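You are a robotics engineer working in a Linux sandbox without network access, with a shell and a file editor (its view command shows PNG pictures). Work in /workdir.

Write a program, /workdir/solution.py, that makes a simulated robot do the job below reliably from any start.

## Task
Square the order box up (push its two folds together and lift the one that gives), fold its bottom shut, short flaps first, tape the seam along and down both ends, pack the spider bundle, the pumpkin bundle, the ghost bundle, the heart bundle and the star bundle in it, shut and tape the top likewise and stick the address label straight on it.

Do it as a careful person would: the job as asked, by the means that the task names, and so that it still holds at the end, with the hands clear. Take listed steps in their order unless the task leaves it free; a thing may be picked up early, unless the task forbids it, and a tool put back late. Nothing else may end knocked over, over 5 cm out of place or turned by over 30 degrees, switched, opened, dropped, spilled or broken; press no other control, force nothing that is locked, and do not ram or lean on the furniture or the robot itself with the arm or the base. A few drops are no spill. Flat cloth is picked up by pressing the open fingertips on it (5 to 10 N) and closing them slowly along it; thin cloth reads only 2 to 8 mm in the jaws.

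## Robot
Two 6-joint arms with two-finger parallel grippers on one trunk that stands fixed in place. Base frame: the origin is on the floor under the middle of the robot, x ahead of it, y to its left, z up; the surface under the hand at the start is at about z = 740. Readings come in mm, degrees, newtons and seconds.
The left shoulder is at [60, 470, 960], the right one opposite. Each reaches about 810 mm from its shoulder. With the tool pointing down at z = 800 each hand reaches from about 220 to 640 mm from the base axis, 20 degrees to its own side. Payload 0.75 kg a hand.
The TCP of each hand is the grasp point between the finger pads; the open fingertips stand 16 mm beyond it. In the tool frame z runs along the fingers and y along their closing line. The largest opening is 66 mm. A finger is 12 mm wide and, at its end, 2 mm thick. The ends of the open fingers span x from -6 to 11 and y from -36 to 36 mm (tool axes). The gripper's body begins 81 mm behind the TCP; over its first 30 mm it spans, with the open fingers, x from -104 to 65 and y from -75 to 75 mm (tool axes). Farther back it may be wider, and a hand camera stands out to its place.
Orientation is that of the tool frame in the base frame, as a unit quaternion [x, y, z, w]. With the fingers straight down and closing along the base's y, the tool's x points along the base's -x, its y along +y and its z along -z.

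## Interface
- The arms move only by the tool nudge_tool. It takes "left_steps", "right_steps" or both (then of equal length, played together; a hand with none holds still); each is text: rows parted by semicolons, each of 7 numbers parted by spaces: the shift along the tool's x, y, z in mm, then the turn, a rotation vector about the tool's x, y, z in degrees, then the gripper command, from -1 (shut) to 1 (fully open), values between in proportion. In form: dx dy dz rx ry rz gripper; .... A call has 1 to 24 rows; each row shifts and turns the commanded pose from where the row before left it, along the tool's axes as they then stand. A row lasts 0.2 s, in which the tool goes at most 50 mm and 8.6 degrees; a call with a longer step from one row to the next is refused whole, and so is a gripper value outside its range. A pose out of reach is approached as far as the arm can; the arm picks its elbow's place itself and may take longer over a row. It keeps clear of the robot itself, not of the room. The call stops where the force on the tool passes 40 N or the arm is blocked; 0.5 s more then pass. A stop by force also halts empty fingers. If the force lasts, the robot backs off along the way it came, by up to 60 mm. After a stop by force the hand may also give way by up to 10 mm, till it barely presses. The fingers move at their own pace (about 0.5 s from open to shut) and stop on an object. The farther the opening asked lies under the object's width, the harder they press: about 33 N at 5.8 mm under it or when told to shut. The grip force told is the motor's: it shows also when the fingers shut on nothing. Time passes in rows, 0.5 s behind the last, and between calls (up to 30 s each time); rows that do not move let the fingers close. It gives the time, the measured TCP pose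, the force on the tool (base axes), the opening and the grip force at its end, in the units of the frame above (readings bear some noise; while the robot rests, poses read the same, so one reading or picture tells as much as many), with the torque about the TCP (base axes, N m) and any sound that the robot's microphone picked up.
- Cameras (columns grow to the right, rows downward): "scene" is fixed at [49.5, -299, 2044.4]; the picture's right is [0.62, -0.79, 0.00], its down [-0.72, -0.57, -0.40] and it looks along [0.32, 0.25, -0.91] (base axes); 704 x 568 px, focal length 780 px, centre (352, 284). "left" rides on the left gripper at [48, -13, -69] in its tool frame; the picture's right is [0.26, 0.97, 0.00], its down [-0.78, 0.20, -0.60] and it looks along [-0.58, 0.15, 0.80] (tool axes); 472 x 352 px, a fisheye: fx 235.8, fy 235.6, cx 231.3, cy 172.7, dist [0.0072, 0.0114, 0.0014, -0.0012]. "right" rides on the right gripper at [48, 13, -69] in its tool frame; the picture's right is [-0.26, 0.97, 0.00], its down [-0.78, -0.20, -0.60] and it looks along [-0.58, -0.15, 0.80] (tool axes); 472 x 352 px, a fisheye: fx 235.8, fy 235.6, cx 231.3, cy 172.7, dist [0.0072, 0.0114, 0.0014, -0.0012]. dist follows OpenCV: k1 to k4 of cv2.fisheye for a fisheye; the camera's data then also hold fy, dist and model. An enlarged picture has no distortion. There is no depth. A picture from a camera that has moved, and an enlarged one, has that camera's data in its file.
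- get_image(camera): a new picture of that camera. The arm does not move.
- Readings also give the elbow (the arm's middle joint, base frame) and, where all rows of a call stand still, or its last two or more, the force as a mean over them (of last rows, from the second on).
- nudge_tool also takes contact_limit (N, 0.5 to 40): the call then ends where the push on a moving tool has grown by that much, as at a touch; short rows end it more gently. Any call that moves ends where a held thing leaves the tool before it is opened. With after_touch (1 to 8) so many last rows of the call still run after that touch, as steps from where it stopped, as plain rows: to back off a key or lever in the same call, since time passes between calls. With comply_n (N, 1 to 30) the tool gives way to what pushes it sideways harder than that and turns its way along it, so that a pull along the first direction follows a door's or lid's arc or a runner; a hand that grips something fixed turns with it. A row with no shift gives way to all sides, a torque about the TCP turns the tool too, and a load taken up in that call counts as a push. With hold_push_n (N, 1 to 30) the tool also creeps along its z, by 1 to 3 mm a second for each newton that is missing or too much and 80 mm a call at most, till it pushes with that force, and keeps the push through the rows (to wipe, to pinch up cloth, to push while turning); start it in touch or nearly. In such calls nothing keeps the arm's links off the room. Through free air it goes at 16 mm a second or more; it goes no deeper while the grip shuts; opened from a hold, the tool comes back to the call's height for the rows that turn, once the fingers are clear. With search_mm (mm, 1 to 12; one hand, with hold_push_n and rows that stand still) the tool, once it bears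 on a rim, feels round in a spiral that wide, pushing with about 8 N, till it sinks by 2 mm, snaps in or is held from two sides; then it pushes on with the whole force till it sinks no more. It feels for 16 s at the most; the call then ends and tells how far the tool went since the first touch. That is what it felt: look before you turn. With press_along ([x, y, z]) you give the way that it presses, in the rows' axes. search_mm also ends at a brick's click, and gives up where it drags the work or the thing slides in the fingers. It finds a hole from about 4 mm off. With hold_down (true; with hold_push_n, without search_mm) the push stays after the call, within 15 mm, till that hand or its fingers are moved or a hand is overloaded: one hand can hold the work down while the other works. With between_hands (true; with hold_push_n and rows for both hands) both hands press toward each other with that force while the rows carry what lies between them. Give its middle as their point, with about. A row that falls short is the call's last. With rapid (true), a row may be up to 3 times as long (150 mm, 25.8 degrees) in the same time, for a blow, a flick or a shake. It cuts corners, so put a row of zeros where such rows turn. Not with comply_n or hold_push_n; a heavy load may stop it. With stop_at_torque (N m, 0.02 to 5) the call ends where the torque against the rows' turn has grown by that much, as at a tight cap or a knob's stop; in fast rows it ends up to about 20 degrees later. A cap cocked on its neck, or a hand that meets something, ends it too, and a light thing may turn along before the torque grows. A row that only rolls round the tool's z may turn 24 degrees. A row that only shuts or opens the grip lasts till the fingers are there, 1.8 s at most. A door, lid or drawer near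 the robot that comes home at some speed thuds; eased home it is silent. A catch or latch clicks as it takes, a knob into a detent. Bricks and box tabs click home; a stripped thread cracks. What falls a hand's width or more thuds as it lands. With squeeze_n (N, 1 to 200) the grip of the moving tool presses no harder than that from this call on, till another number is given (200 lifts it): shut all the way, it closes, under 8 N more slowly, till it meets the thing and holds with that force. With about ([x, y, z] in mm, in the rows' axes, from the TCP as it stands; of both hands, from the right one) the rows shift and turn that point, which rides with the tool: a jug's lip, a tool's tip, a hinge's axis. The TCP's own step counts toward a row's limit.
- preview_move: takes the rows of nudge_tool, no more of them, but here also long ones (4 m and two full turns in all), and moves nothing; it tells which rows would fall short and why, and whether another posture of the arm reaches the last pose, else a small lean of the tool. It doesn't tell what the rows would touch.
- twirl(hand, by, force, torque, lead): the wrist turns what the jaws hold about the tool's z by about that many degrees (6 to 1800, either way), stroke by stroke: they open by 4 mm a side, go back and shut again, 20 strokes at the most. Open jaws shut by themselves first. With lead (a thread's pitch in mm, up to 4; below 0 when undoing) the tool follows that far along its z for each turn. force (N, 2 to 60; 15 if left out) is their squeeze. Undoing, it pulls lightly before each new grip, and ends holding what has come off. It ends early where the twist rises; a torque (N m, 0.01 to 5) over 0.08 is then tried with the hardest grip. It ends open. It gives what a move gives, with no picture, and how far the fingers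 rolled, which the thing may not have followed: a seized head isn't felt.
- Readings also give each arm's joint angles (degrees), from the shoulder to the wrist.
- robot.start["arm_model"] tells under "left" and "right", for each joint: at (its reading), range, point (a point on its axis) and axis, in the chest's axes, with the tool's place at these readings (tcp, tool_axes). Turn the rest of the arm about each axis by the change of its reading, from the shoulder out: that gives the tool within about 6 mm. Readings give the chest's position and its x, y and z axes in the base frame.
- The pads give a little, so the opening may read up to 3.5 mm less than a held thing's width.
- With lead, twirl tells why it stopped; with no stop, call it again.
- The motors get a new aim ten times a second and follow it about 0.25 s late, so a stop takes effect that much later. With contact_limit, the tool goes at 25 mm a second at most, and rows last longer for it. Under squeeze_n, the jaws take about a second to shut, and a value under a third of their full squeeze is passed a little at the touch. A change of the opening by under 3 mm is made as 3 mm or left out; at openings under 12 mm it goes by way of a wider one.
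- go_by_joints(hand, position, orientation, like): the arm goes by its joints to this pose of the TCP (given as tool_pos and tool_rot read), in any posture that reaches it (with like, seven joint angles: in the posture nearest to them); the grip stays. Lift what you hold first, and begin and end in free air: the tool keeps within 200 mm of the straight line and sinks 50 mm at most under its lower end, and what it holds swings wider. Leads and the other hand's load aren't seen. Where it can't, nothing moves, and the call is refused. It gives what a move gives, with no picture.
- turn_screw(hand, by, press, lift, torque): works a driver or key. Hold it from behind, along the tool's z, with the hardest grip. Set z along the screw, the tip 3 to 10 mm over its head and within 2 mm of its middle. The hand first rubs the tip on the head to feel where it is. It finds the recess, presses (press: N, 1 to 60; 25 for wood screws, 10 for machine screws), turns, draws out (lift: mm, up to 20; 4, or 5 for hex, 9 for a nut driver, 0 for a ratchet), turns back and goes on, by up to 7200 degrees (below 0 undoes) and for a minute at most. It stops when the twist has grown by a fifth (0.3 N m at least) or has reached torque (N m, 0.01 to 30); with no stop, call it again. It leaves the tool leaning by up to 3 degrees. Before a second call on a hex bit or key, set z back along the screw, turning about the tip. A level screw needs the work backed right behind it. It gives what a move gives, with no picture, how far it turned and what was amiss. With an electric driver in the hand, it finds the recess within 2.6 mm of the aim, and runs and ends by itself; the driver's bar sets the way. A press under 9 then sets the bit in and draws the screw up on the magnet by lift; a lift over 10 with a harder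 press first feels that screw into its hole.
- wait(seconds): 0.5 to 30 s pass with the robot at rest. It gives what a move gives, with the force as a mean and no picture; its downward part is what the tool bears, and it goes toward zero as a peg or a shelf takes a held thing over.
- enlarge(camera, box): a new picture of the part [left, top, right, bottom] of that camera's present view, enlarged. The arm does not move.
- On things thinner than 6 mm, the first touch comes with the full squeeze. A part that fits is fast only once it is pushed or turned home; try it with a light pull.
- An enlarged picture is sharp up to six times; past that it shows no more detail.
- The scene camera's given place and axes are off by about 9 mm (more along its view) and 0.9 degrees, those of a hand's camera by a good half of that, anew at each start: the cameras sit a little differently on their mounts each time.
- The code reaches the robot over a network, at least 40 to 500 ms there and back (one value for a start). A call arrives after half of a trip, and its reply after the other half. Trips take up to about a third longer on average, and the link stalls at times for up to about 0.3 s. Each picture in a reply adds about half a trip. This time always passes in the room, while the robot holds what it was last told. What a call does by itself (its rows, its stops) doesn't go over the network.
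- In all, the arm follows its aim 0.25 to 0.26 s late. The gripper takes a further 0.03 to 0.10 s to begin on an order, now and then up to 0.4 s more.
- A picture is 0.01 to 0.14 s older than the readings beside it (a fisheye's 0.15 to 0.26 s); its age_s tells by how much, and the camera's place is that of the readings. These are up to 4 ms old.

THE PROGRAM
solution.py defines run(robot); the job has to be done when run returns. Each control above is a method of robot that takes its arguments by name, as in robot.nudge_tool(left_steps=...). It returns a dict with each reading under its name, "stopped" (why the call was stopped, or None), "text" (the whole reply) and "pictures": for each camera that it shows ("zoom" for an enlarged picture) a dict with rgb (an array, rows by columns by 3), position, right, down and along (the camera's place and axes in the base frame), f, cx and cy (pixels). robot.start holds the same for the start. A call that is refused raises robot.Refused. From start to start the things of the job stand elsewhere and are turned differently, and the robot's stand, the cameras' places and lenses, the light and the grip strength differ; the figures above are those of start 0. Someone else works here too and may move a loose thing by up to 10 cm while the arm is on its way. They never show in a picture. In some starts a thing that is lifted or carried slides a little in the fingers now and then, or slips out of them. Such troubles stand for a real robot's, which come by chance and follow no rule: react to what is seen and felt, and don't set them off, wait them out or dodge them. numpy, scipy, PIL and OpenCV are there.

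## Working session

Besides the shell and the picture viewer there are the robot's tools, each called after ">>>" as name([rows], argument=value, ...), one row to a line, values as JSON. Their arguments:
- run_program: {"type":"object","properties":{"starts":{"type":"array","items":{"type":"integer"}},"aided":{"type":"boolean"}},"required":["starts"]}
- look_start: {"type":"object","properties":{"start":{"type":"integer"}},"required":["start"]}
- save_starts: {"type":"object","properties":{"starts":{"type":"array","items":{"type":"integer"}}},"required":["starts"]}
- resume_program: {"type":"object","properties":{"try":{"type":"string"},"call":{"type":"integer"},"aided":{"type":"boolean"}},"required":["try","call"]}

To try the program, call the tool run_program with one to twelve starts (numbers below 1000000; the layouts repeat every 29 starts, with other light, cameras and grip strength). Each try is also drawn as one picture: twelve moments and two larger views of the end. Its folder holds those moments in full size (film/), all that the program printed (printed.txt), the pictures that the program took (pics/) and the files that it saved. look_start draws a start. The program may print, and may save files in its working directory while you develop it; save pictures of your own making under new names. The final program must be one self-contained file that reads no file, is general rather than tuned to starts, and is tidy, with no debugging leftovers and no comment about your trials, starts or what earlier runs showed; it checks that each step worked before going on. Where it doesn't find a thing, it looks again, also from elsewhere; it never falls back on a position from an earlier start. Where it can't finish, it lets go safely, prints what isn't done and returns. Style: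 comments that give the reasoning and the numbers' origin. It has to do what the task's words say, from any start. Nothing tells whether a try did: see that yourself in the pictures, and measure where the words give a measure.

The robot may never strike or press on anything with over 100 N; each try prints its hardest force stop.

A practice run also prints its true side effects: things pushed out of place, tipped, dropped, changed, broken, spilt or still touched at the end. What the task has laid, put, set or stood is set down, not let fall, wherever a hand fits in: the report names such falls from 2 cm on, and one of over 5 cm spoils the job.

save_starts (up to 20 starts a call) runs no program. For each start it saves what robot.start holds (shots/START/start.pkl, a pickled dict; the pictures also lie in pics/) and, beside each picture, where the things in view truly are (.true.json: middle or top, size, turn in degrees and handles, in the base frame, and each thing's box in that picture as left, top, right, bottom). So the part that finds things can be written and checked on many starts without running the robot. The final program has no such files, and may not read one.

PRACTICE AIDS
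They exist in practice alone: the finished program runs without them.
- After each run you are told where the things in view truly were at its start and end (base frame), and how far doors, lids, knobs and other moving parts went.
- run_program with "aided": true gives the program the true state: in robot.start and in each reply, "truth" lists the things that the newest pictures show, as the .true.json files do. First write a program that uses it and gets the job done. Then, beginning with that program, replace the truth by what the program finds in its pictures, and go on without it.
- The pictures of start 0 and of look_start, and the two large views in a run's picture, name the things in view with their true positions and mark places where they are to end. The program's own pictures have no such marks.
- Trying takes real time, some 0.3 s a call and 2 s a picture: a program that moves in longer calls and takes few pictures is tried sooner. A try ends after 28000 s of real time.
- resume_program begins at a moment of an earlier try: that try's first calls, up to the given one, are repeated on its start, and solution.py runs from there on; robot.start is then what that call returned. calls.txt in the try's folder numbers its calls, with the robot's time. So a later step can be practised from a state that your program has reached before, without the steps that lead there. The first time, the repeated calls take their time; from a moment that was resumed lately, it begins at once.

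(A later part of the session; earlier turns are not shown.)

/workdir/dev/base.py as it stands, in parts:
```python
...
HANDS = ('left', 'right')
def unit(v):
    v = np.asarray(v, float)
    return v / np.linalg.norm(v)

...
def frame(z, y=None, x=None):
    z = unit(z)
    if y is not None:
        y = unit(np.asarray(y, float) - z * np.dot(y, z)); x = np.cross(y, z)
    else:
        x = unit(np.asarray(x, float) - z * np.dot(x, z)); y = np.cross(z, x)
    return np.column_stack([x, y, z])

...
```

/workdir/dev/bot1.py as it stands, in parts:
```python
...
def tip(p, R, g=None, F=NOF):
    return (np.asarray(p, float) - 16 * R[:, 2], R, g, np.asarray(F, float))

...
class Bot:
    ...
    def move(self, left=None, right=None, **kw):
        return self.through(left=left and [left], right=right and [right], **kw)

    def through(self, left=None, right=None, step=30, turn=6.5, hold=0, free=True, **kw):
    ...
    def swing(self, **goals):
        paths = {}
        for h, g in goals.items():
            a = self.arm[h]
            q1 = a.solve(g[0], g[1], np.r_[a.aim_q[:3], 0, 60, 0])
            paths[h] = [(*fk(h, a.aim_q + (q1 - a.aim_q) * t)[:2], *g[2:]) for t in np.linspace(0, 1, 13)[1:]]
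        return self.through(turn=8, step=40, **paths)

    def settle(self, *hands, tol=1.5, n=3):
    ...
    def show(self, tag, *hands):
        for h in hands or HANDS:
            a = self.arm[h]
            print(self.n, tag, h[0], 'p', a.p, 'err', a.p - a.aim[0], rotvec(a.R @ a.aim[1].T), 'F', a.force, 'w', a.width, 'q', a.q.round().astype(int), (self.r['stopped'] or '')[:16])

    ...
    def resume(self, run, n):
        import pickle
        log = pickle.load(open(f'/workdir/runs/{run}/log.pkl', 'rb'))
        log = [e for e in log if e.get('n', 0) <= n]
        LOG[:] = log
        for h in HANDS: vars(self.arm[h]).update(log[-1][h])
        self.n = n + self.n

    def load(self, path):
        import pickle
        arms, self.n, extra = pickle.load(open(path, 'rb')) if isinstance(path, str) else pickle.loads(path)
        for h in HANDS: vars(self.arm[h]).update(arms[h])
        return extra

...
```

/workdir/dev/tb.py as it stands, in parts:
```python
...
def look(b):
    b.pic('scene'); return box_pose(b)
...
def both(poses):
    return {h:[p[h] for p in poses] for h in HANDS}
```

```bash
cd /workdir; cat dev/base.py dev/bot1.py
```

```text
import math
import numpy as np
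import cv2
from scipy.spatial.transform import Rotation as Rot, Slerp

np.set_printoptions(precision=1, suppress=True, linewidth=200)
X, Y, Z = np.eye(3)
HANDS = ('left', 'right')

def unit(v):
    v = np.asarray(v, float)
    return v / np.linalg.norm(v)

def rot(axis, deg):
    return Rot.from_rotvec(unit(axis) * math.radians(deg)).as_matrix()

def frame(z, y=None, x=None):
    z = unit(z)
    if y is not None:
        y = unit(np.asarray(y, float) - z * np.dot(y, z)); x = np.cross(y, z)
    else:
        x = unit(np.asarray(x, float) - z * np.dot(x, z)); y = np.cross(z, x)
    return np.column_stack([x, y, z])

def rotvec(R):
    return np.degrees(Rot.from_matrix(R).as_rotvec())

def heading(deg):
    return np.array([math.cos(math.radians(deg)), math.sin(math.radians(deg)), 0.0])

SHOULDER = {'left': np.array([60.0, 470.0, 960.0]), 'right': np.array([60.0, -470.0, 960.0])}
UPPER, FORE, TOOL = 305.9, 300.0, 199.7
LIM = np.array([[-175, 175], [-104, 70], [2, 178], [-175, 175], [-105, 126], [-175, 175]], float)

def fk(hand, q):
    s = -1 if hand == 'left' else 1
    A = rot(Z, s * q[0])
    B = A @ rot(Y, q[1])
    elbow = SHOULDER[hand] + B @ np.array([60.0, 0, 300.0])
    C = B @ rot(Y, q[2] - 90)
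    wrist = elbow + C @ np.array([FORE, 0, 0])
    D = C @ rot(X, s * q[3]) @ rot(Y, q[4]) @ rot(X, s * q[5])
    R = D @ np.array([[0, 0, 1.0], [0, 1, 0], [-1, 0, 0]])
    return wrist + TOOL * R[:, 2], R, elbow, wrist

def ik(hand, p, R):
    """Both wrist postures (or none) that reach the pose."""
    s = -1 if hand == 'left' else 1
    w = np.asarray(p, float) - TOOL * R[:, 2] - SHOULDER[hand]
    q0 = math.degrees(math.atan2(w[1], w[0]))
    r, d = math.hypot(w[0], w[1]), np.linalg.norm(w)
    if d > UPPER + FORE - 0.1 or d < 60:
        return []
    a = math.degrees(math.atan2(r, w[2]))
    b = math.degrees(math.acos((UPPER ** 2 + d * d - FORE ** 2) / (2 * UPPER * d)))
    c = math.degrees(math.acos((UPPER ** 2 + FORE ** 2 - d * d) / (2 * UPPER * FORE)))
    q1 = a - b - 11.31
    q2 = 180 - c + 11.31
    C = rot(Z, q0) @ rot(Y, q1 + q2 - 90)
    M = C.T @ R @ np.array([[0, 0, 1.0], [0, 1, 0], [-1, 0, 0]]).T
    q4 = math.degrees(math.acos(np.clip(M[0, 0], -1, 1)))
    q3 = math.degrees(math.atan2(M[1, 0], -M[2, 0]))
    q5 = math.degrees(math.atan2(M[0, 1], M[0, 2]))
    wrap = lambda t: (t + 180) % 360 - 180
    return [np.array([s * q0, q1, q2, s * q3, q4, s * q5]),
            np.array([s * q0, q1, q2, wrap(s * q3 + 180), -q4, wrap(s * q5 + 180)])]
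import re
BAND = np.array([0.13, 0.92, 0.5, 0.2, 0.2, 0.35])
SAG = np.array([0.0, 0.85, 0.3, 0.0, 0.1, 0.0])
DOWN = frame(-Z, y=Y)
STIFF = np.array([150.0, 265.0, 170.0, 70.0, 40.0, 12.0])   # N m / rad
NOF = np.zeros(3)

def jac(h, q):
    p, R, _, _ = fk(h, q)
    J = np.zeros((6, 6))
    for i in range(6):
        p2, R2, _, _ = fk(h, q + 0.01 * np.eye(6)[i])
        J[:3, i] = (p2 - p) / math.radians(0.01) / 1000
        J[3:, i] = rotvec(R2 @ R.T) / 0.01
    return J

POINT = {h: np.array([0, 0, 14.0]) for h in HANDS}
def give(h, q, F, R):
    if not np.any(F): return np.zeros(6)
    return np.degrees(jac(h, q).T @ np.r_[F, np.cross(R @ POINT[h] / 1000, F)] / STIFF)


def margin(q):
    return float(np.min(np.minimum(q - LIM[:, 0], LIM[:, 1] - q)))

def between(a, b, t):
    v = Rot.from_matrix(a[1].T @ b[1]).as_rotvec()
    return a[0] + (np.asarray(b[0], float) - a[0]) * t, a[1] @ Rot.from_rotvec(v * t).as_matrix()

def tip(p, R, g=None, F=NOF):
    return (np.asarray(p, float) - 16 * R[:, 2], R, g, np.asarray(F, float))

LOG = []

class Unreachable(Exception):
    pass

class Arm:
    def __init__(self, name, reply):
        self.name = name
        self.read(reply)
        self.grip = float(np.clip(self.width / 33 - 1, -1, 1))
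        self.aim = (self.p, self.R)
        self.aim_q = self.q.copy()
        self.lead = np.zeros(6)
        self.sag = SAG.copy()
        self.push = NOF
        self.cmd = fk(name, self.q - self.sag)[:2]

    def read(self, r):
        n = self.name
        self.p = np.array(r[n + '_tool_pos'], float)
        self.R = Rot.from_quat(r[n + '_tool_rot']).as_matrix()
        self.force = np.array(r[n + '_wrist_force'], float)
        self.torque = np.array(r[n + '_wrist_torque'], float)
        self.width = r[n + '_width']
        self.q = np.delete(np.array(r[n + '_joint angles'], float), 2)
        sols = ik(n, self.p, self.R)
        if sols and abs(self.q[4]) > 8:
            self.q = min(sols, key=lambda s: np.abs(s - self.q).sum())

    def solve(self, p, R, near):
        sols = ik(self.name, p, R)
        if not sols:
            raise Unreachable(f'{self.name} hand cannot reach {np.round(p)}')
        q = min(sols, key=lambda s: np.abs(s - near).sum())
        if margin(q) < 1.5:
            raise Unreachable(f'{self.name} joint limit at {np.round(p)} {q.round()}')
        return q

class Bot:
    def __init__(self, robot):
        self.robot = robot
        r = robot.start if 'left_tool_pos' in robot.start else robot.wait(seconds=0.5)
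        self.arm = {h: Arm(h, r) for h in HANDS}
        self.L, self.R = self.arm['left'], self.arm['right']
        self.r = r
        self.n = 0 if r is robot.start else 1

    def take(self, r):
        self.r = r
        self.n += 1
        for a in self.arm.values():
            a.read(r)
        LOG.append({h: dict(vars(a)) for h, a in self.arm.items()} | {'stopped': r['stopped'], 'n': self.n})
        for line in r['text'].split('\n'):
            if not re.match(r'(time|left_|right_|chest|left joints|right joints|stopped|stops so)', line): print('   !!', line[:230])
        return r

    def move(self, left=None, right=None, **kw):
        return self.through(left=left and [left], right=right and [right], **kw)

    def through(self, left=None, right=None, step=30, turn=6.5, hold=0, free=True, **kw):
        goals = {h: g for h, g in (('left', left), ('right', right)) if g is not None}
        paths = {h: [] for h in goals}
        at = {h: (*self.arm[h].aim, self.arm[h].grip, self.arm[h].push) for h in goals}
        for i in range(len(next(iter(goals.values())))):
            n = 1
            for h, gs in goals.items():
                n = max(n, math.ceil(np.linalg.norm((gs[i][3] if len(gs[i]) > 3 else NOF) - at[h][3]) / 5))
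                n = max(n, math.ceil(np.linalg.norm(gs[i][0] - at[h][0]) / step), math.ceil(np.linalg.norm(rotvec(at[h][1].T @ gs[i][1])) / turn))
            for h, gs in goals.items():
                g = gs[i][2] if len(gs[i]) > 2 and gs[i][2] is not None else at[h][2]
                F = gs[i][3] if len(gs[i]) > 3 else NOF
                paths[h] += [(*between(at[h], gs[i], k / n), g, at[h][3] + (F - at[h][3]) * k / n) for k in range(1, n + 1)]
                at[h] = paths[h][-1]
        for h in goals:
            paths[h] += [at[h]] * hold
        r = self.play(paths, **kw)
        if free and not r['stopped']:
            for h in goals:
                a = self.arm[h]
                if abs(a.q[4]) > 8:
                    a.sag = a.sag + 0.8 * np.clip(a.q - a.aim_q, -3, 3)
        return r

    def play(self, paths, **kw):
        plan = {}
        for h, path in paths.items():
            a = self.arm[h]
            q, lead, plan[h] = a.aim_q, a.lead, []
            for p, R, g, F in path:
                q1 = a.solve(p, R, q)
                lead = np.clip(lead + 8 * (q1 - q), -BAND, BAND)
                q = q1
                plan[h].append(dict(aim=(p, R), q=q, lead=lead, cmd=fk(h, q + lead - a.sag + give(h, q, F, R))[:2], grip=g, push=F))
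        rows = {h: [] for h in plan}
        at = {h: self.arm[h].cmd for h in plan}
        for k in range(len(next(iter(plan.values())))):
            n = max(max(math.ceil(np.linalg.norm(plan[h][k]['cmd'][0] - at[h][0]) / 49), math.ceil(np.linalg.norm(rotvec(at[h][1].T @ plan[h][k]['cmd'][1])) / 8.4), 1) for h in plan)
            for h in plan:
                rows[h] += [dict(plan[h][k], cmd=between(at[h], plan[h][k]['cmd'], j / n)) for j in range(1, n + 1)]
                at[h] = plan[h][k]['cmd']
        total = len(next(iter(rows.values())))
        for i in range(0, total, 24):
            args, begin = {}, {h: self.arm[h].cmd for h in rows}
            for h in rows:
                a, text = self.arm[h], []
                for row in rows[h][i:i + 24]:
                    (p0, R0), (p, R) = a.cmd, row['cmd']
                    text.append(' '.join('%.3f' % v for v in (*(R0.T @ (p - p0)), *rotvec(R0.T @ R), row['grip'])))
                    a.cmd, a.aim, a.aim_q, a.lead, a.grip = row['cmd'], row['aim'], row['q'], row['lead'], row['grip']
                    a.push = row['push']
                args[h + '_steps'] = '; '.join(text)
            r = self.take(self.robot.nudge_tool(**args, **kw))
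            if r['stopped']:
                k = int(re.search(r'row (\d+)', r['stopped']).group(1)) - 1
                for h in rows:
                    a = self.arm[h]
                    a.cmd, a.push = (a.p, a.R), NOF
                    if "row's line" in r['stopped']:
                        s, e = begin[h] if k == 0 else rows[h][i + k - 1]['cmd'], rows[h][i + k]['cmd']
                        d = e[0] - s[0]
                        t = np.dot(a.p - s[0], d) / max(np.dot(d, d), 1e-6)
                        a.cmd = (s[0] + t * d, between(s, e, np.clip(t, 0, 1))[1])
                    else:
                        print('   STOP', r['stopped'])
                    a.aim, a.aim_q, a.lead = (a.p, a.R), a.q.copy(), np.clip(a.sag, -BAND, BAND)
                break
        return r

    def swing(self, **goals):
        paths = {}
        for h, g in goals.items():
            a = self.arm[h]
            q1 = a.solve(g[0], g[1], np.r_[a.aim_q[:3], 0, 60, 0])
            paths[h] = [(*fk(h, a.aim_q + (q1 - a.aim_q) * t)[:2], *g[2:]) for t in np.linspace(0, 1, 13)[1:]]
        return self.through(turn=8, step=40, **paths)

    def settle(self, *hands, tol=1.5, n=3):
        for _ in range(n):
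            todo = [h for h in hands if np.linalg.norm(self.arm[h].p - self.arm[h].aim[0]) > tol]
            if not todo: break
            goals = {}
            for h in todo:
                a = self.arm[h]
                goals[h] = a.aim
                lead = np.clip(a.lead + 8 * (a.aim_q - a.q), -BAND, BAND)
                a.lead = lead
            self.move(**goals)

    # ---- development aids
    def show(self, tag, *hands):
        for h in hands or HANDS:
            a = self.arm[h]
            print(self.n, tag, h[0], 'p', a.p, 'err', a.p - a.aim[0], rotvec(a.R @ a.aim[1].T), 'F', a.force, 'w', a.width, 'q', a.q.round().astype(int), (self.r['stopped'] or '')[:16])

    def pic(self, cam='scene', box=None):
        self.n += 1
        r = self.robot.enlarge(camera=cam, box=box) if box else self.robot.get_image(camera=cam)
        self.truth = {t['name']: t for t in r.get('truth', [])}
        return next(iter(r['pictures'].values()))

    def parts(self, tag=''):
        s = []
        for n, t in self.truth.items():
            if n.startswith('order box ') and 'now' in t: s.append('%s=%.1f' % (''.join(w[0] for w in n.split()[2:3 if 'wall' in n else 4]), t['now']))
            elif n in ('order box', 'red tape gun') or 'tape' in n: s.append('%s %s yaw %s tilt %s' % (n, t['centre'], t['yaw'], t['tilt']))
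        print('   ', self.n, tag, '; '.join(sorted(s)))

    def save(self, tag, **extra):
        import pickle
        pickle.dump(({h: vars(a) for h, a in self.arm.items()}, self.n, extra), open(f'state_{tag}.pkl', 'wb'))
        print('STATE', tag, 'call', self.n)

    def resume(self, run, n):
        import pickle
        log = pickle.load(open(f'/workdir/runs/{run}/log.pkl', 'rb'))
        log = [e for e in log if e.get('n', 0) <= n]
        LOG[:] = log
        for h in HANDS: vars(self.arm[h]).update(log[-1][h])
        self.n = n + self.n

    def load(self, path):
        import pickle
        arms, self.n, extra = pickle.load(open(path, 'rb')) if isinstance(path, str) else pickle.loads(path)
        for h in HANDS: vars(self.arm[h]).update(arms[h])
        return extra

def box_truth(robot):
    t={x['name']:x for x in robot.start['truth']}['order box inside']
    u=heading(t['yaw']); v=np.cross(Z,u); c=np.array(t['top'])+40*v; c[2]=740
    return c,u,v

def run(robot):
    import pickle
    try:
        main(robot)
    finally:
        pickle.dump(LOG, open('log.pkl', 'wb'))

def box_now(b):
    t=b.truth['order box inside']
    u=heading(t['yaw']); v=np.cross(Z,u); c=np.array(t['top'])+40*v; c[2]=740
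    if 'order box' in b.truth: c[:2]=b.truth['order box']['centre'][:2]
    return c,u,v
```

```bash
cd /workdir; cat dev/gun.py dev/tb.py dev/t1.py dev/t2.py dev/e2.py dev/g1.py; sed -n '/^def main/,$p' runs/010_start2/solution.py; sed -n '/^def main/,$p' runs/011_start2/solution.py
```

```text
def gun(b,tag=''):
    t=b.truth.get('red tape gun')
    if t:
        c,h=np.array(t['centre']),np.array(t['handles'][0])
        print('   gun',tag,t['centre'],t['handles'],'yaw',t['yaw'],'tilt',t['tilt'],t['foot_top_z'],'in tool: c-h',b.R.R.T@(c-h),'h',b.R.R.T@(h-b.R.p))
    for n,x in b.truth.items():
        if 'tape' in n and n!='red tape gun': print('   ',x)
    return t
def gunpose(roller,t,al,tau=47.5,F=NOF):
    a=math.radians(al); gx=-Z*math.cos(a)-t*math.sin(a); gy=-t*math.cos(a)+Z*math.sin(a); gz=np.cross(gx,gy)
    T=math.radians(tau); tz=math.sin(T)*gx-math.cos(T)*gz
    R=frame(tz,y=-gy)
    return roller-235*gx+33.5*gy-R@np.array([0,-6,-28.]), R, None, F
def box_pose(b):
    A,B=[],[]
    wall={'front':[0,0,-76.75],'back':[0,0,76.75],'left':[-111.75,0,0],'right':[111.75,0,0]}
    for n,t in b.truth.items():
        s=n.split()
        if n=='order box': A.append(wall['front']); B.append(t['centre'])
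        elif n.startswith('order box') and s[-1]=='wall': A.append(wall[s[2]]); B.append(t['centre'])
        elif n.startswith('order box') and s[-1]=='flap':
            A.append(np.array(wall[s[2]])+[0,45 if s[3]=='top' else -45,0]); B.append(t['pivot'])
    A,B=np.array(A,float),np.array(B,float)
    R=Rot.align_vectors(B-B.mean(0),A-A.mean(0))[0].as_matrix()
    c=B.mean(0)-R@A.mean(0)
    print('    box c',c,'yaw %.1f'%math.degrees(math.atan2(R[1,0],R[0,0])),'w',(R[:,1]*100),'res %.1f'%np.abs(c+A@R.T-B).max(), ' '.join('%s=%.0f'%(''.join(w[0] for w in n.split()[2:3 if 'wall' in n else 4]),t['now']) for n,t in sorted(b.truth.items()) if n.startswith('order box') and 'now' in t))
    return c,R
def look(b):
    b.pic('scene'); return box_pose(b)
def pinch(c,u,phi,F=0,gap=0,beta=42,grip=0.7):
    out={}
    for h,s in (('left',-1),('right',1)):
        down=rot(u,phi)@-Z
        z=-s*u*math.cos(math.radians(beta))+down*math.sin(math.radians(beta))
        R=frame(z,x=down)
        out[h]=tip(c+s*u*(113.5+4+gap),R,grip,F=-s*u*F)
    return out
def both(poses):
    return {h:[p[h] for p in poses] for h in HANDS}
def main(robot):
    b=Bot(robot); b.resume('012_start2',44)
    c,R=look(b); u=unit(R[:,0]*[1,1,0]); v=np.cross(Z,u)
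    def hold(c,u,a,depth=30,tilt=12,g=None):
        Q=rot(u,a); v=np.cross(Z,u)
        return tip(c+Q@(-(120-depth)*v+76.75*Z),Q@frame(rot(u,-tilt)@v,x=u),g)
    b.move(right=(b.R.p+80*Z,b.R.aim[1]))
    b.swing(right=hold(c+100*Z,u,0,-25,g=0.6))
    b.move(right=hold(c+10*Z,u,0,-20)); b.settle('right'); b.show('pre','right'); b.pic('right')
    b.move(right=hold(c,u,0),step=10); b.move(right=hold(c,u,0,g=-1),hold=4,free=False); b.show('grip','right'); look(b); b.pic('right')
    u1=heading(-52); c1=np.array([400,-125,860.])
    path=[]
    for k in range(10):
        t=k/9; a=-90*t; uu=unit(u+(u1-u)*t)
        cc=c+(c1-c)*t; cc[2]=740+120*abs(math.sin(math.radians(a)))+78.5*math.cos(math.radians(a))+40
        path.append(hold(cc,uu,a,tilt=12-20*t))
    b.through(right=path[:1],step=8); b.show('lift','right'); look(b)
    b.through(right=path[1:5],step=12,turn=4); b.show('half','right'); look(b)
    b.through(right=path[5:],step=12,turn=4); b.show('turned','right'); look(b)
    b.move(right=hold(c1,u1,-90,tilt=-8),step=5,free=False); b.show('down','right'); look(b)
    b.move(right=hold(c1,u1,-90,tilt=-8,g=0.6),hold=3,free=False);  look(b)
    b.move(right=hold(c1-10*np.cross(Z,u1),u1,-90,-15,tilt=-10),step=10); b.show('off','right'); look(b)
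def flap(b,name):
    t=b.truth['order box %s flap'%name]; p=np.array(t['pivot'],float); a=unit(t['axis'])
    return p,np.cross(a,Z)
def main(robot):
    b=Bot(robot); b.resume('022_start2',65)
    c,R=look(b)
    for n,t in b.truth.items():
        if 'flap' in n: print(t)
    f={'left':flap(b,'left bottom'),'right':flap(b,'right bottom')}
    def pose(a,lift=0,r=60,tilt=33):
        out={}
        for h,(p,n) in f.items():
            A=math.radians(a); d=n*math.sin(A)+Z*math.cos(A); m=-n*math.cos(A)+Z*math.sin(A)
            T=math.radians(tilt)
            out[h]=tip(p+r*d+(7+lift)*m,frame(n*math.sin(T)-Z*math.cos(T),x=-n),-1)
        return out
    b.move(right=(b.R.p+30*Z,b.R.aim[1]))
    b.swing(**{h:(g[0]+70*Z,)+g[1:3] for h,g in pose(0,25).items()})
    b.move(**pose(0,15)); b.settle(*HANDS); b.show('pre')
    a0=0
    for a1 in (30,60,90,120):
        b.through(**both([pose(a) for a in range(a0,a1+1,10)]),step=6,free=False); b.show('at %d'%a1); look(b)
        a0=max(a1-70,-10)
        b.through(**both([pose(a) for a in range(a1,a0-1,-10)]),step=8,free=False); b.show('back %d'%a0); look(b)
def main(robot):
    b=Bot(robot); b.resume('011_start2',25)
    b.pic('scene'); c,u,v=box_now(b)
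    RL=b.L.aim[1]; RR=b.R.aim[1]
    def arc(th,r=150): 
        t=math.radians(th); return c+(110+r*math.cos(t))*u+(3.5+r*math.sin(t))*Z
    print(b.R.p+16*b.R.R[:,2]-arc(75))
    b.move(right=tip(arc(78),RR,F=-10*Z-3*u),step=6,free=False); b.show('press','right')
    b.move(left=(b.L.aim[0]-30*u+30*Z,RL)); b.move(left=([380,230,950],RL))
    b.pic('scene'); b.parts()
    for ths in ((85,90),(100,110,120),(130,140)):
        b.through(right=[tip(arc(th),RR,F=-8*Z-2*u) for th in ths],step=6,free=False); b.show('arc %d'%ths[-1],'right')
        b.pic('scene'); b.parts()
    for ths in ((130,120,110),(100,90)):
        b.through(right=[tip(arc(th),RR,F=-5*Z) for th in ths],step=6,free=False); b.show('arc %d'%ths[-1],'right')
        b.pic('scene'); b.parts()
    b.move(right=(b.R.aim[0]+10*u+30*Z,RR),step=8)
    b.pic('scene'); b.parts()
    b.take(robot.wait(seconds=10))
    b.pic('scene'); b.parts()
def main(robot):
    b=Bot(robot)
    b.move(left=([380,300,1030],DOWN),right=([330,-470,1000],DOWN,1))
    b.pic('right'); t=gun(b)
    gx=heading(t['yaw']); gy=np.cross(Z,gx)
    h=np.array(t['handles'][0],float)+38*gx
    R=frame(-Z,x=gx)
    b.swing(right=(h+100*Z,R,0.6)); b.settle('right'); b.show('above','right'); b.pic('right')
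    b.move(right=(h-8*Z-6*gx,R),step=15); b.settle('right'); b.show('down','right'); b.pic('right')
    b.move(right=(h-8*Z-6*gx,R,-1),hold=4,free=False); b.show('shut','right'); print(b.r['right_grasp_force']); b.pic('right'); gun(b)
    b.move(right=(h+100*Z,R),step=8,hold=3,free=False); b.show('lift','right'); b.pic('right'); gun(b)
    b.move(right=(h+220*Z,R),step=20,hold=3); b.show('lift','right'); b.pic('right'); gun(b)
    t=heading(155)
    b.swing(right=gunpose(np.array([480,-190,880]),t,20)); b.settle('right'); b.show('ready','right'); b.pic('right'); gun(b)
    b.pic('scene'); gun(b)
    b.move(left=([420,60,860],frame([0.3,-1,-0.6],x=-Z))); b.pic('left'); gun(b)
def main(robot):
    b=Bot(robot)
    c,u,v=box_truth(robot)
    def RLf(t): return rot(v,-t)@frame(-Z,y=-u)
    def RRf(t): return rot(v,t)@frame(-Z,y=-u)
    RL,RR=RLf(30),RRf(26)
    L=c-110*u; Rr=c+260*u
    b.move(left=tip(L-15*u+90*Z,RL,-1),right=tip(Rr+15*u+90*Z,RR,-1)); b.show('above')
    b.move(left=tip(L-15*u+15*Z,RL),right=tip(Rr+15*u+15*Z,RR)); b.show('above')
    b.move(left=tip(L-15*u,RL,F=-8*Z),right=tip(Rr+15*u,RR,F=-8*Z),free=False,step=5); b.show('touch')
    zl=b.L.p[2]-b.L.aim[0][2]; zr=b.R.p[2]-b.R.aim[0][2]
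    for hl,hr in ((1.3,6.5),(0.5,5),(2.5,8),(1.3,3.5)):
        L=c-110*u+(zl+hl)*Z; Rr=c+260*u+(zr+hr)*Z
        b.move(left=tip(L-12*u+5*Z,RL),right=tip(Rr+12*u+5*Z,RR),step=5)
        b.move(left=tip(L-7*u,RL),right=tip(Rr+7*u,RR),step=4); b.settle('left','right',tol=0.7)
        b.move(left=tip(L,RL,F=4*u),right=tip(Rr,RR,F=-4*u),step=3,free=False); b.show('contact')
        b.move(left=tip(L,RL,F=28*u),right=tip(Rr,RR,F=-28*u),step=3,free=False); b.show('load')
        b.pic('left',[150,40,380,200]); b.pic('right',[100,40,330,200]); 
        b.move(left=tip(L,RL,F=28*u),right=tip(Rr+25*Z,RR,F=-28*u),step=4,free=False); b.show('lift')
        b.pic('scene'); b.parts('%s %s'%(hl,hr))
        if b.truth.get('order box left wall',{'now':2})['now']>4: break
        b.move(left=tip(L,RL,F=4*u),right=tip(Rr,RR,F=-4*u),step=4,free=False)
        b.move(left=tip(L-12*u+5*Z,RL),right=tip(Rr+12*u+5*Z,RR),step=5)
        b.pic('scene'); c,u,v=box_now(b)
def main(robot):
    b=Bot(robot); b.resume('010_start2',14)
    b.pic('scene'); c,u,v=box_now(b)
    RL=b.L.aim[1]; RR=b.R.aim[1]
    L=b.L.p+16*b.L.R[:,2]; 
    def arc(th): 
        t=math.radians(th); return c+(110+150*math.cos(t))*u+(3.5+150*math.sin(t))*Z
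    for th in (20,30,45,60,70):
        t=math.radians(th)
        d=unit(arc(th)-L)
        b.move(left=tip(L,RL,F=5*u),right=tip(arc(th),RR,F=-5*d),step=6,free=False); b.show('arc %d'%th)
        b.pic('scene'); b.parts()
    b.move(right=(b.R.aim[0]+70*u+20*Z,RR),step=8)
    b.pic('scene'); b.parts()
    b.take(robot.wait(seconds=10))
    b.pic('scene'); b.parts()
```

View /workdir/start0/pics/000_scene.png

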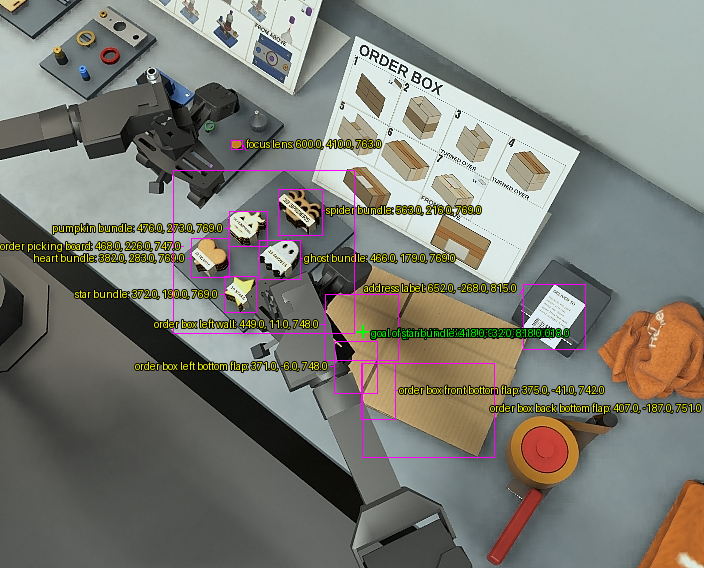

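```bash
cd /workdir; python3 -c "
import json
for t in json.load(open('shots/2/pics/000_scene.true.json')): print(t)
" 2>&1 | cut -c1-420; ls runs; ls runs/022_start2 runs/022_start2/*
```

```text
time_s
things
003_start0
004_start0
005_start0
006_start0
007_start2
008_start14
008_start2
009_start2
010_start2
011_start2
012_start2
013_start2
014_start2
015_start2
016_start2
017_start2
018_start2
019_start2
020_start2
021_start2
022_start2
023_start2
runs/022_start2/calls.txt
runs/022_start2/film.png
runs/022_start2/log.pkl
runs/022_start2/printed.txt
runs/022_start2/solution.py

runs/022_start2:
calls.txt
film
film.png
log.pkl
pics
printed.txt
solution.py

runs/022_start2/film:
00_67s.png
01_68s.png
02_68s.png
03_75s.png
04_81s.png
05_81s.png
06_88s.png
07_92s.png
08_95s.png
09_97s.png
10_99s.png
11_100s.png

runs/022_start2/pics:
060_scene.json
060_scene.png
061_scene.json
061_scene.png
066_right.json
066_right.png
070_scene.json
070_scene.png
071_right.json
071_right.png
073_scene.json
073_scene.png
075_scene.json
075_scene.png
077_scene.json
077_scene.png
079_scene.json
079_scene.png
081_scene.json
081_scene.png
083_scene.json
083_scene.png
```

```bash
cd /workdir; python3 -c "
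import json
for t in json.load(open('shots/2/pics/000_scene.true.json'))['things']: print(t)
" 2>&1 | cut -c1-420; cat runs/023_start2/printed.txt | cut -c1-330
```

```text
{'name': 'order box', 'centre': [449.0, -92.0, 742.0], 'size': [220.0, 91.0, 4.0], 'yaw': -102.0, 'tilt': 0, 'foot_top_z': [740.0, 743.0]}
{'name': 'spider bundle', 'centre': [346.0, 327.0, 769.0], 'size': [80.0, 55.0, 30.0], 'yaw': 8.0, 'tilt': 0, 'foot_top_z': [753.0, 784.0], 'box': [97, 333, 150, 401]}
{'name': 'order box inside', 'top': [410.0, -84.0, 818.0], 'size': [208.0, 138.0], 'yaw': -102.0}
{'name': 'pumpkin bundle', 'centre': [311.0, 230.0, 769.0], 'size': [55.0, 62.0, 30.0], 'yaw': 8.0, 'tilt': 0, 'foot_top_z': [753.0, 784.0], 'box': [174, 359, 228, 408]}
{'name': 'ghost bundle', 'centre': [404.0, 242.0, 769.0], 'size': [55.0, 65.0, 30.0], 'yaw': 8.0, 'tilt': 0, 'foot_top_z': [753.0, 784.0], 'box': [159, 289, 216, 339]}
{'name': 'heart bundle', 'centre': [323.0, 136.0, 769.0], 'size': [61.0, 55.0, 30.0], 'yaw': 8.0, 'tilt': 0, 'foot_top_z': [753.0, 784.0], 'box': [247, 344, 293, 395]}
{'name': 'star bundle', 'centre': [417.0, 148.0, 769.0], 'size': [58.0, 55.0, 30.0], 'yaw': 8.0, 'tilt': 0, 'foot_top_z': [753.0, 784.0], 'box': [235, 278, 280, 325]}
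{'name': 'address label', 'centre': [649.0, -312.0, 815.0], 'size': [62.0, 100.0, 0.0], 'yaw': -86.0, 'tilt': 0, 'foot_top_z': [814.0, 816.0], 'box': [537, 58, 600, 128]}
{'name': 'order picking board', 'centre': [358.0, 233.0, 747.0], 'size': [190.0, 280.0, 14.0], 'yaw': 8.0, 'tilt': 0, 'foot_top_z': [740.0, 753.0], 'box': [84, 263, 317, 451]}
{'name': 'order box front bottom flap', 'centre': [367.0, -75.0, 742.0], 'handles': [[345.0, -34.0, 742.0]], 'moves': 'turns', 'axis': [0.2, 0.98, 0.0], 'pivot': [404.0, -83.0, 742.0], 'now': 0.0, 'shut_open': [90.0, 0.0], 'box': [345, 339, 499, 355]}
{'name': 'order box left bottom flap', 'centre': [377.0, -42.0, 748.0], 'handles': [[343.0, -59.0, 749.0]], 'moves': 'turns', 'axis': [-0.2, -0.98, 0.03], 'pivot': [415.0, -49.0, 748.0], 'now': 0.0, 'shut_open': [90.0, 0.0], 'box': [345, 285, 442, 346]}
{'name': 'order box back bottom flap', 'centre': [336.0, -222.0, 751.0], 'handles': [[300.0, -251.0, 751.0]], 'moves': 'turns', 'axis': [-0.2, -0.98, 0.0], 'pivot': [374.0, -230.0, 751.0], 'now': 0.0, 'shut_open': [90.0, 0.0], 'box': [457, 296, 619, 363]}
{'name': 'order box left wall', 'centre': [456.0, -58.0, 748.0], 'moves': 'turns', 'axis': [-0.98, 0.2, 0.0], 'pivot': [441.0, -131.0, 749.0], 'now': 2.0, 'shut_open': [90.0, 0.0], 'box': [347, 228, 460, 289]}
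{'name': 'dust cap', 'centre': [535.0, 360.0, 760.0], 'size': [14.0, 14.0, 13.0], 'yaw': -90.0, 'tilt': 0, 'foot_top_z': [753.0, 766.0]}
{'name': 'order box back wall', 'centre': [418.0, -239.0, 751.0], 'moves': 'turns', 'axis': [-0.98, 0.2, 0.0], 'pivot': [396.0, -347.0, 749.0], 'now': 178.0, 'shut_open': [90.0, 0.0], 'box': [457, 232, 493, 298]}
{'name': 'spacer ring', 'centre': [535.0, 430.0, 764.0], 'size': [20.0, 20.0, 5.0], 'yaw': -90.0, 'tilt': 0, 'foot_top_z': [761.0, 766.0]}
    box c [ 388.6 -104.5  860.5] yaw -53.7 w [   0.1    0.  -100. ] res 7.0 bb=1 b=100 fb=0 lb=1 l=80 rb=0 r=80
{'name': 'order box back bottom flap', 'centre': [455.0, -67.0, 945.0], 'handles': [[477.0, -94.0, 975.0]], 'moves': 'turns', 'axis': [0.64, -0.77, 0.0], 'pivot': [455.0, -66.0, 907.0], 'now': 0.8, 'shut_open': [90.0, 0.0]}
{'name': 'order box right bottom flap', 'centre': [459.0, -191.0, 941.0], 'handles': [[439.0, -203.0, 971.0]], 'moves': 'turns', 'axis': [-0.87, -0.49, 0.0], 'pivot': [459.0, -191.0, 903.0], 'now': 0.0, 'shut_open': [90.0, 0.0]}
{'name': 'order box front bottom flap', 'centre': [322.0, -143.0, 945.0], 'handles': [[299.0, -115.0, 975.0]], 'moves': 'turns', 'axis': [-0.64, 0.77, 0.0], 'pivot': [322.0, -143.0, 907.0], 'now': 0.1, 'shut_open': [90.0, 0.0]}
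{'name': 'order box left bottom flap', 'centre': [318.0, -18.0, 941.0], 'handles': [[339.0, -7.0, 971.0]], 'moves': 'turns', 'axis': [0.87, 0.49, 0.0], 'pivot': [318.0, -18.0, 903.0], 'now': 0.6, 'shut_open': [90.0, 0.0]}
70 pre l p [303.2   9.7 976.5] err [0.3 0.9 0.1] [-0.1  0.1 -0.2] F [-0.4 -1.   2.3] w 0.0 q [62 13 95 -1 39  2] 
70 pre r p [ 474.  -218.   976.6] err [-0.1 -0.2  0.2] [-0.1  0.  -0.1] F [2.1 0.3 1.4] w 0.0 q [  19   29   71   32   88 -104] 
71 at 30 l p [324.6 -30.7 970.4] err [-0.9  0.6 -1.5] [ 0.  -0.1 -0.1] F [-3.8  6.6 -1.1] w 0.0 q [63 22 83 -2 42  3] 
71 at 30 r p [ 451.3 -179.9  969. ] err [-0.2 -2.2 -2.9] [-0.2  0.6  0. ] F [ 6.6  1.4 -0.5] w 0.0 q [  24   28   74   33   84 -101] 
    box c [ 394. -106.  861.] yaw -31.9 w [ -2.   -3.6 -99.9] res 27.1 bb=-1 b=128 fb=-1 lb=4 lt=0 l=52 rb=5 r=52
73 back -10 l p [304.    4.5 969.6] err [-1.2 -0.2 -4.7] [ 0.4 -0.  -0.1] F [ 3.  -5.8 -1.1] w 0.0 q [63 15 94 -2 38  3] 
73 back -10 r p [ 470.5 -212.4  975.6] err [-1.3  1.3  1.3] [ 0.4 -0.7  0. ] F [-5.4 -2.  -1.5] w 0.0 q [  19   28   72   33   86 -104] 
    box c [ 392.9 -104.4  861. ] yaw -32.0 w [  -1.8   -2.5 -100. ] res 21.4 bb=-1 b=120 fb=-1 lb=1 lt=0 l=60 rb=2 r=60
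75 at 60 l p [335.9 -52.3 950.6] err [-1.6  0.3 -1.9] [ 0.  -0.1 -0.1] F [-3.3  6.  -0.1] w 0.0 q [63 28 78 -2 42  3] 
75 at 60 r p [ 439.3 -158.5  954.6] err [-0.2 -2.1  2.1] [ 0.1 -0.2 -0.3] F [ 2.7 -1.1  4.2] w 0.0 q [  27   28   77   34   79 -100] 
    box c [ 393.5 -110.8  861.2] yaw -20.2 w [ -1.2  -7.6 -99.7] res 40.0 bb=-1 b=147 fb=-0 lb=2 lt=0 l=33 rb=2 r=33
77 back -10 l p [304.1   4.7 969.1] err [-1.1  0.  -5.2] [ 0.4  0.3 -0.2] F [ 3.5 -5.5  0. ] w 0.0 q [63 15 94 -2 39  3] 
77 back -10 r p [ 470.9 -213.   975.5] err [-0.9  0.7  1.2] [-0.1 -0.3  0.1] F [-6.1 -1.8 -1.3] w 0.0 q [  19   28   71   32   87 -104] 
    box c [ 408.6 -130.   861. ] yaw -17.6 w [  1.1   3.1 -99.9] res 26.3 bb=-1 b=122 fb=-0 lb=1 l=58 rb=1 rt=-0 r=58
79 at 90 l p [341.  -63.8 923.6] err [-2.2 -1.1  0.2] [ 0.  -0.1 -0.1] F [ 0.1 -0.3  3.5] w 0.0 q [63 32 76 -2 39  3] 
79 at 90 r p [ 434.2 -147.6  926.4] err [ 0.4 -1.3  3. ] [ 0.3 -0.4 -0.3] F [ 2.  -0.5  2.5] w 0.0 q [  28   29   80   35   74 -102] 
    box c [ 387.7 -112.4  861.3] yaw -13.9 w [ -0.2  -9.3 -99.6] res 46.8 bb=-0 b=153 fb=0 lb=1 lt=0 l=27 rb=1 r=27
81 back 20 l p [319.  -24.1 968.2] err [-1.6 -1.5 -7. ] [ 0.8  0.2 -0.3] F [ 3.  -6.1 -0.9] w 0.0 q [63 21 85 -2 42  3] 
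81 back 20 r p [ 455.2 -186.3  973.4] err [-1.2  0.1 -1.8] [-0.  -0.   0.2] F [-1.6 -0.3 -2.7] w 0.0 q [  23   28   73   33   84 -102] 
    box c [ 396.3 -119.1  866.5] yaw -12.7 w [  5.5   0.2 -99.8] res 31.0 bb=-0 b=127 fb=0 lb=1 l=53 rb=1 rt=-0 r=53
83 at 120 l p [345.8 -65.2 917.8] err [ 4.9 -6.5 25.3] [-2.9 -2.   0.4] F [ 1.6 -0.7 20.9] w 0.0 q [62 31 79 -3 33  4] 
83 at 120 r p [ 434.6 -148.3  911. ] err [-1.5  2.  18.5] [ 1.7 -0.2  0. ] F [-5.5 -7.1 24.4] w 0.0 q [  27   30   82   36   72 -105] 
    box c [ 371.3 -124.7  861.1] yaw 7.5 w [  6.7  -4.5 -99.7] res 49.0 bb=0 bt=-1 b=144 fb=1 lb=1 l=36 rb=-0 r=36
85 back 50 l p [332.6 -48.  950.5] err [-1.5 -1.5 -9.8] [ 0.5  0.2 -0.3] F [ 3.  -6.5 -0.6] w 0.0 q [63 27 79 -1 42  2] 
85 back 50 r p [ 442.1 -163.6  956.8] err [-0.8 -1.1 -3.5] [-0.3  0.5 -0.3] F [ 0.2  0.5 -3.1] w 0.0 q [  26   28   76   33   81 -100] 
    box c [ 365.9 -131.2  870.8] yaw 13.8 w [ 15.5   1.8 -98.8] res 31.0 bb=0 bt=0 b=128 fb=1 lb=1 rb=-0 rt=-0 r=52
```

View /workdir/runs/023_start2/film.png

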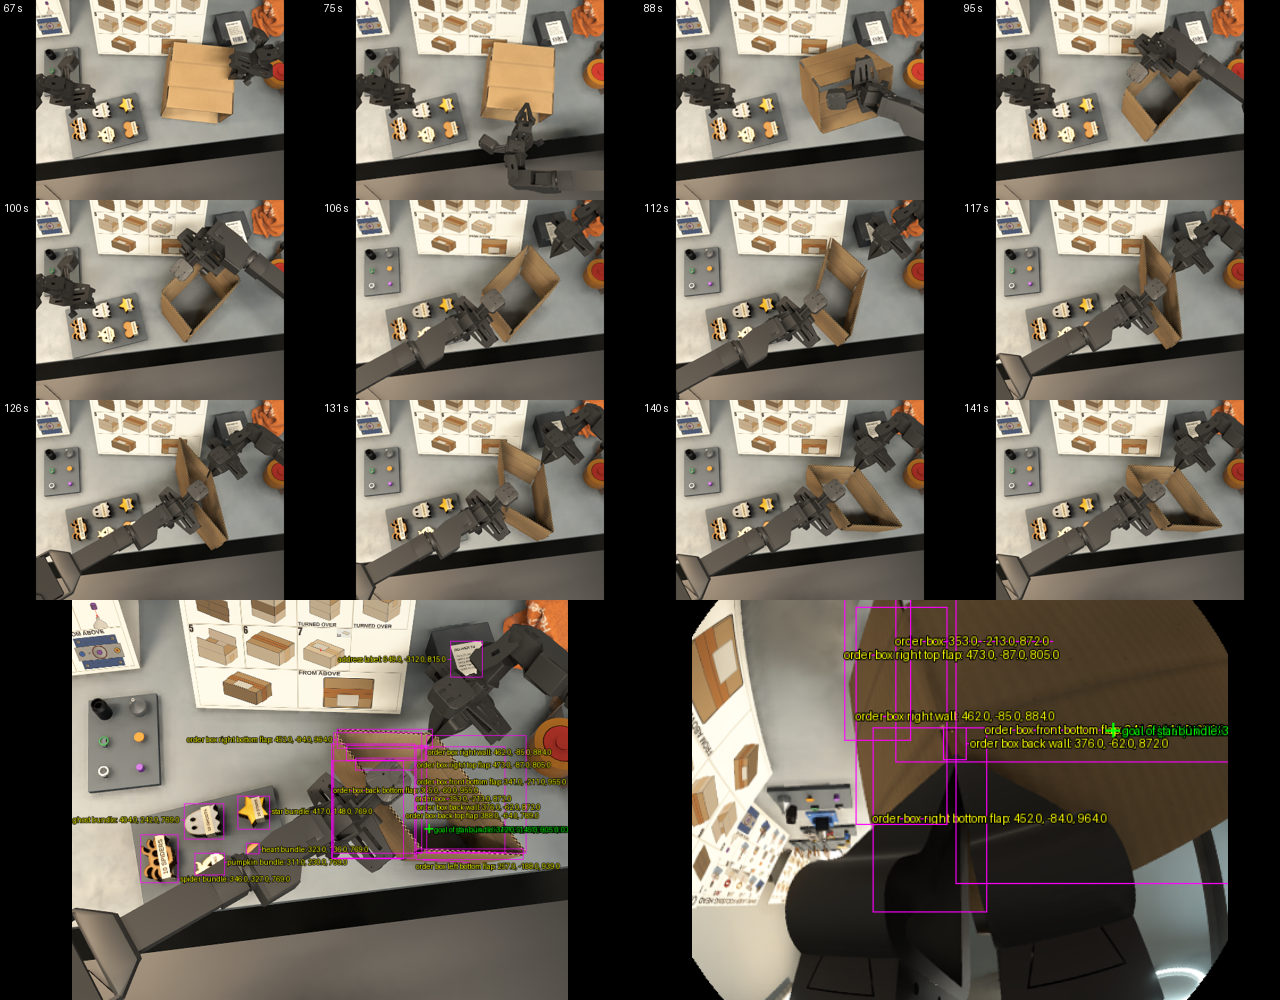

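```bash
cd /workdir; cat > dev/t3.py <<'EOF'
def main(robot):
    b=Bot(robot); b.resume('022_start2',65)
    c,R=look(b)
    P={h:np.array(b.truth['order box %s bottom flap'%h]['pivot'],float) for h in HANDS}
    u=unit(P['right']-P['left'])
    f={'left':(P['left'],u),'right':(P['right'],-u)}
    def pose(a,lift=0,r=55,tilt=33):
        out={}
        for h,(p,n) in f.items():
            A=math.radians(a); d=n*math.sin(A)+Z*math.cos(A); m=-n*math.cos(A)+Z*math.sin(A)
            T=math.radians(tilt)
            out[h]=tip(p+r*d+(7+lift)*m,frame(n*math.sin(T)-Z*math.cos(T),x=-n),1)
        return out
    b.move(right=(b.R.p+30*Z,b.R.aim[1]))
    b.swing(**{h:(g[0]+70*Z,)+g[1:3] for h,g in pose(0,25).items()})
    b.move(**pose(0,15)); b.settle(*HANDS); b.show('pre')
    a0=0
    for a1 in (30,60,90):
        b.through(**both([pose(a) for a in range(a0,a1+1,10)]),step=6,free=False); b.show('at %d'%a1); look(b); a0=a1
    b.through(**both([pose(a) for a in range(90,10,-10)]),step=8,free=False); b.show('back'); look(b)
    for a1 in (110,140):
        b.through(**both([pose(a,r=55-25*min(1,(a-20)/80)) for a in range(20,a1+1,10)]),step=6,free=False); b.show('at %d'%a1); look(b)
        b.move(**{h:(b.arm[h].aim[0]+20*Z,b.arm[h].aim[1]) for h in HANDS},step=8,free=False)
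        b.move(**pose(20,r=55),step=8,free=False); look(b)
EOF
cat dev/base.py dev/bot1.py dev/gun.py dev/tb.py dev/t3.py > solution.py
```

```text
(no output)
```

>>> resume_program(try="022_start2", call=65, aided=true)

```text
start 2: the program ran to its end; ended at 139 s after 25 calls; force stops 0; side effects: none; picture: runs/024_start2/film.png
truly, at the start (base frame, mm): order box middle [449.0, -92.0, 742.0], turned -102.0 degrees; spider bundle middle [346.0, 327.0, 769.0], turned 8.0 degrees; order box inside top [410.0, -84.0, 818.0], turned -102.0 degrees; pumpkin bundle middle [311.0, 230.0, 769.0], turned 8.0 degrees; ghost bundle middle [404.0, 242.0, 769.0], turned 8.0 degrees; heart bundle middle [323.0, 136.0, 769.0], turned 8.0 degrees; star bundle middle [417.0, 148.0, 769.0], turned 8.0 degrees; address label middle [649.0, -312.0, 815.0], turned -86.0 degrees; order picking board middle [358.0, 233.0, 747.0], turned 8.0 degrees; order box front bottom flap middle [367.0, -75.0, 742.0], turned to 0.0 degrees (shut 90.0, open 0.0); order box left bottom flap middle [377.0, -42.0, 748.0], turned to 0.0 degrees (shut 90.0, open 0.0); order box back bottom flap middle [336.0, -222.0, 751.0], turned to 0.0 degrees (shut 90.0, open 0.0); order box left wall middle [456.0, -58.0, 748.0], turned to 2.0 degrees (shut 90.0, open 0.0); dust cap middle [535.0, 360.0, 760.0], turned -90.0 degrees; order box back wall middle [418.0, -239.0, 751.0], turned to 178.0 degrees (shut 90.0, open 0.0); spacer ring middle [535.0, 430.0, 764.0], turned -90.0 degrees
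truly, at the end (base frame, mm): order box middle [368.0, -182.0, 861.0], turned 15.0 degrees; spider bundle middle [346.0, 327.0, 769.0], turned 8.0 degrees; order box inside top [348.0, -108.0, 901.0], turned 15.0 degrees; pumpkin bundle middle [311.0, 230.0, 769.0], turned 8.0 degrees; ghost bundle middle [404.0, 242.0, 769.0], turned 8.0 degrees; heart bundle middle [323.0, 136.0, 769.0], turned 8.0 degrees; star bundle middle [417.0, 148.0, 769.0], turned 8.0 degrees; address label middle [649.0, -312.0, 815.0], turned -86.0 degrees; order box back bottom flap middle [409.0, -34.0, 945.0], turned to -1.1 degrees (shut 90.0, open 0.0); order box front bottom flap middle [368.0, -183.0, 945.0], turned to -1.3 degrees (shut 90.0, open 0.0); order box right bottom flap middle [496.0, -80.0, 941.0], turned to 1.1 degrees (shut 90.0, open 0.0); order box left bottom flap middle [281.0, -137.0, 941.0], turned to 1.3 degrees (shut 90.0, open 0.0); order box back wall middle [409.0, -35.0, 861.0], turned to 121.6 degrees (shut 90.0, open 0.0); order box left wall middle [280.0, -137.0, 861.0], turned to 58.4 degrees (shut 90.0, open 0.0); order box right wall middle [496.0, -80.0, 861.0], turned to 58.4 degrees (shut 90.0, open 0.0); order box back top flap middle [409.0, -35.0, 778.0], turned to -0.0 degrees (shut 90.0, open 0.0)
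truly, parts that move: order box front bottom flap turns from 90 (shut) to 0 (open) degrees: 0 at the start, -1.8 to 0.1 on the way, -1.3 at the end; order box left bottom flap turns from 90 (shut) to 0 (open) degrees: 0 at the start, 0 to 4.4 on the way, 1.3 at the end; order box back bottom flap turns from 90 (shut) to 0 (open) degrees: 0 at the start, -2 to 0.8 on the way, -1.1 at the end; order box left wall turns from 90 (shut) to 0 (open) degrees: 2 at the start, 2 to 80 on the way, 58.4 at the end; order box back wall turns from 90 (shut) to 0 (open) degrees: 178 at the start, 100 to 178 on the way, 121.6 at the end; order box right bottom flap turns from 90 (shut) to 0 (open) degrees: 0 at the start, 0 to 4.5 on the way, 1.1 at the end; order box right wall turns from 90 (shut) to 0 (open) degrees: 80 at the start, 34.3 to 80 on the way, 58.4 at the end; order box right top flap turns from 90 (shut) to 0 (open) degrees: -0 at the start, -0 to -0 on the way, -0 at the end
   95 -111] 
73 at 30 l p [323.6 -27.7 966.9] err [-2.4  0.2 -0.7] [ 0.2 -0.2 -0.6] F [-3.5  5.9 -0.9] w 66.0 q [ 65  22  84 -11  43  19] 
73 at 30 r p [ 451.2 -184.   968.1] err [ 0.2 -2.9  0.5] [-0.4  0.1 -0.7] F [8.2 1.9 0.9] w 66.0 q [  24   31   69   31   90 -107] 
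    box c [ 372.1 -120.8  861. ] yaw -23.8 w [  1.4   3.1 -99.9] res 25.2 bb=0 b=123 fb=-0 lb=4 l=57 rb=4 rt=-0 r=57
75 at 60 l p [335.5 -48.9 956.9] err [-4.9 -3.4  6.9] [-0.5 -0.3 -0.6] F [-4.4  6.1  4.1] w 66.0 q [ 64  27  78 -10  43  19] 
75 at 60 r p [ 436.4 -166.5  952.2] err [-0.2 -3.   2.2] [-0.  -0.1 -0.4] F [5.9 1.  0.4] w 66.0 q [  26   30   73   32   85 -108] 
    box c [ 361.9 -122.7  861.1] yaw -14.2 w [  0.6   6.4 -99.8] res 40.1 bb=-2 b=142 fb=-2 lb=4 l=38 rb=4 rt=-0 r=38
77 at 90 l p [345.  -54.6 923. ] err [-2.2 -0.7 -0.4] [-0.  -0.1 -0.2] F [ 0.2 -0.8  2.1] w 66.0 q [ 64  31  78 -11  40  19] 
77 at 90 r p [ 429.5 -157.3  928.7] err [-0.3 -2.2  5.3] [-0.2 -0.5 -0.2] F [ 1.4 -0.1  1.1] w 66.0 q [  28   31   76   32   81 -109] 
    box c [ 389.7 -111.2  861.6] yaw 3.4 w [  6.9  -6.1 -99.6] res 49.0 bb=-1 bt=-0 b=145 fb=-1 lb=2 l=35 rb=2 r=35
79 back l p [319.1 -22.4 964.6] err [-1.1 -1.7 -5.9] [ 0.7  0.3 -0.2] F [ 2.9 -5.9 -1.3] w 66.0 q [ 65  21  85 -11  43  20] 
79 back r p [ 455.6 -187.9  975.5] err [-1.2  0.4  5. ] [ 0.3 -0.5  0. ] F [-5.9 -2.  -1.9] w 66.0 q [  23   31   67   32   91 -108] 
    box c [ 398.4 -113.5  861.7] yaw 2.2 w [  3.6  -1.2 -99.9] res 25.4 bb=-1 bt=-0 b=118 fb=-1 lb=1 l=62 rb=1 r=62
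81 at 110 l p [332.3 -38.7 921.8] err [ 0.5 -3.7  9.1] [-1.5 -0.5  0.6] F [ 1.6 -1.8 14.2] w 65.6 q [ 64  27  85 -13  35  23] 
81 at 110 r p [ 445.2 -173.8  919. ] err [0.  0.2 6.3] [ 0.4 -0.4 -0.1] F [0.  0.1 2.4] w 66.0 q [  25   33   75   32   82 -112] 
    box c [ 392.3 -109.6  860.7] yaw 4.7 w [  3.7  -1.7 -99.9] res 33.5 bb=-1 bt=-2 b=127 fb=-1 lb=1 l=53 rb=1 r=53
    box c [ 397.1 -114.1  862.5] yaw 3.0 w [  3.6  -2.1 -99.9] res 24.0 bb=-1 bt=-0 b=116 fb=-1 lb=1 l=64 rb=1 r=64
86 at 140 l p [330.9 -36.6 921.2] err [ 2.8 -6.3 23.3] [-3.  -1.   0.5] F [ 4.8 -5.6 16. ] w 65.6 q [ 64  26  88 -14  32  24] 
86 at 140 r p [ 448.9 -176.1  908.1] err [-0.   2.6 10.2] [ 1.  -0.9  0.4] F [-0.5 -0.3  5.8] w 66.0 q [  24   34   75   33   81 -114] 
    box c [ 383.5 -106.8  861.2] yaw 4.4 w [ -3.1   1.8 -99.9] res 33.4 bb=-1 b=126 fb=-1 ft=-0 lb=1 l=54 rb=1 r=54
    box c [ 391.6 -109.   860.7] yaw 3.9 w [  3.1  -1.3 -99.9] res 28.8 bb=-1 bt=-0 b=122 fb=-1 lb=1 l=58 rb=1 r=58
```

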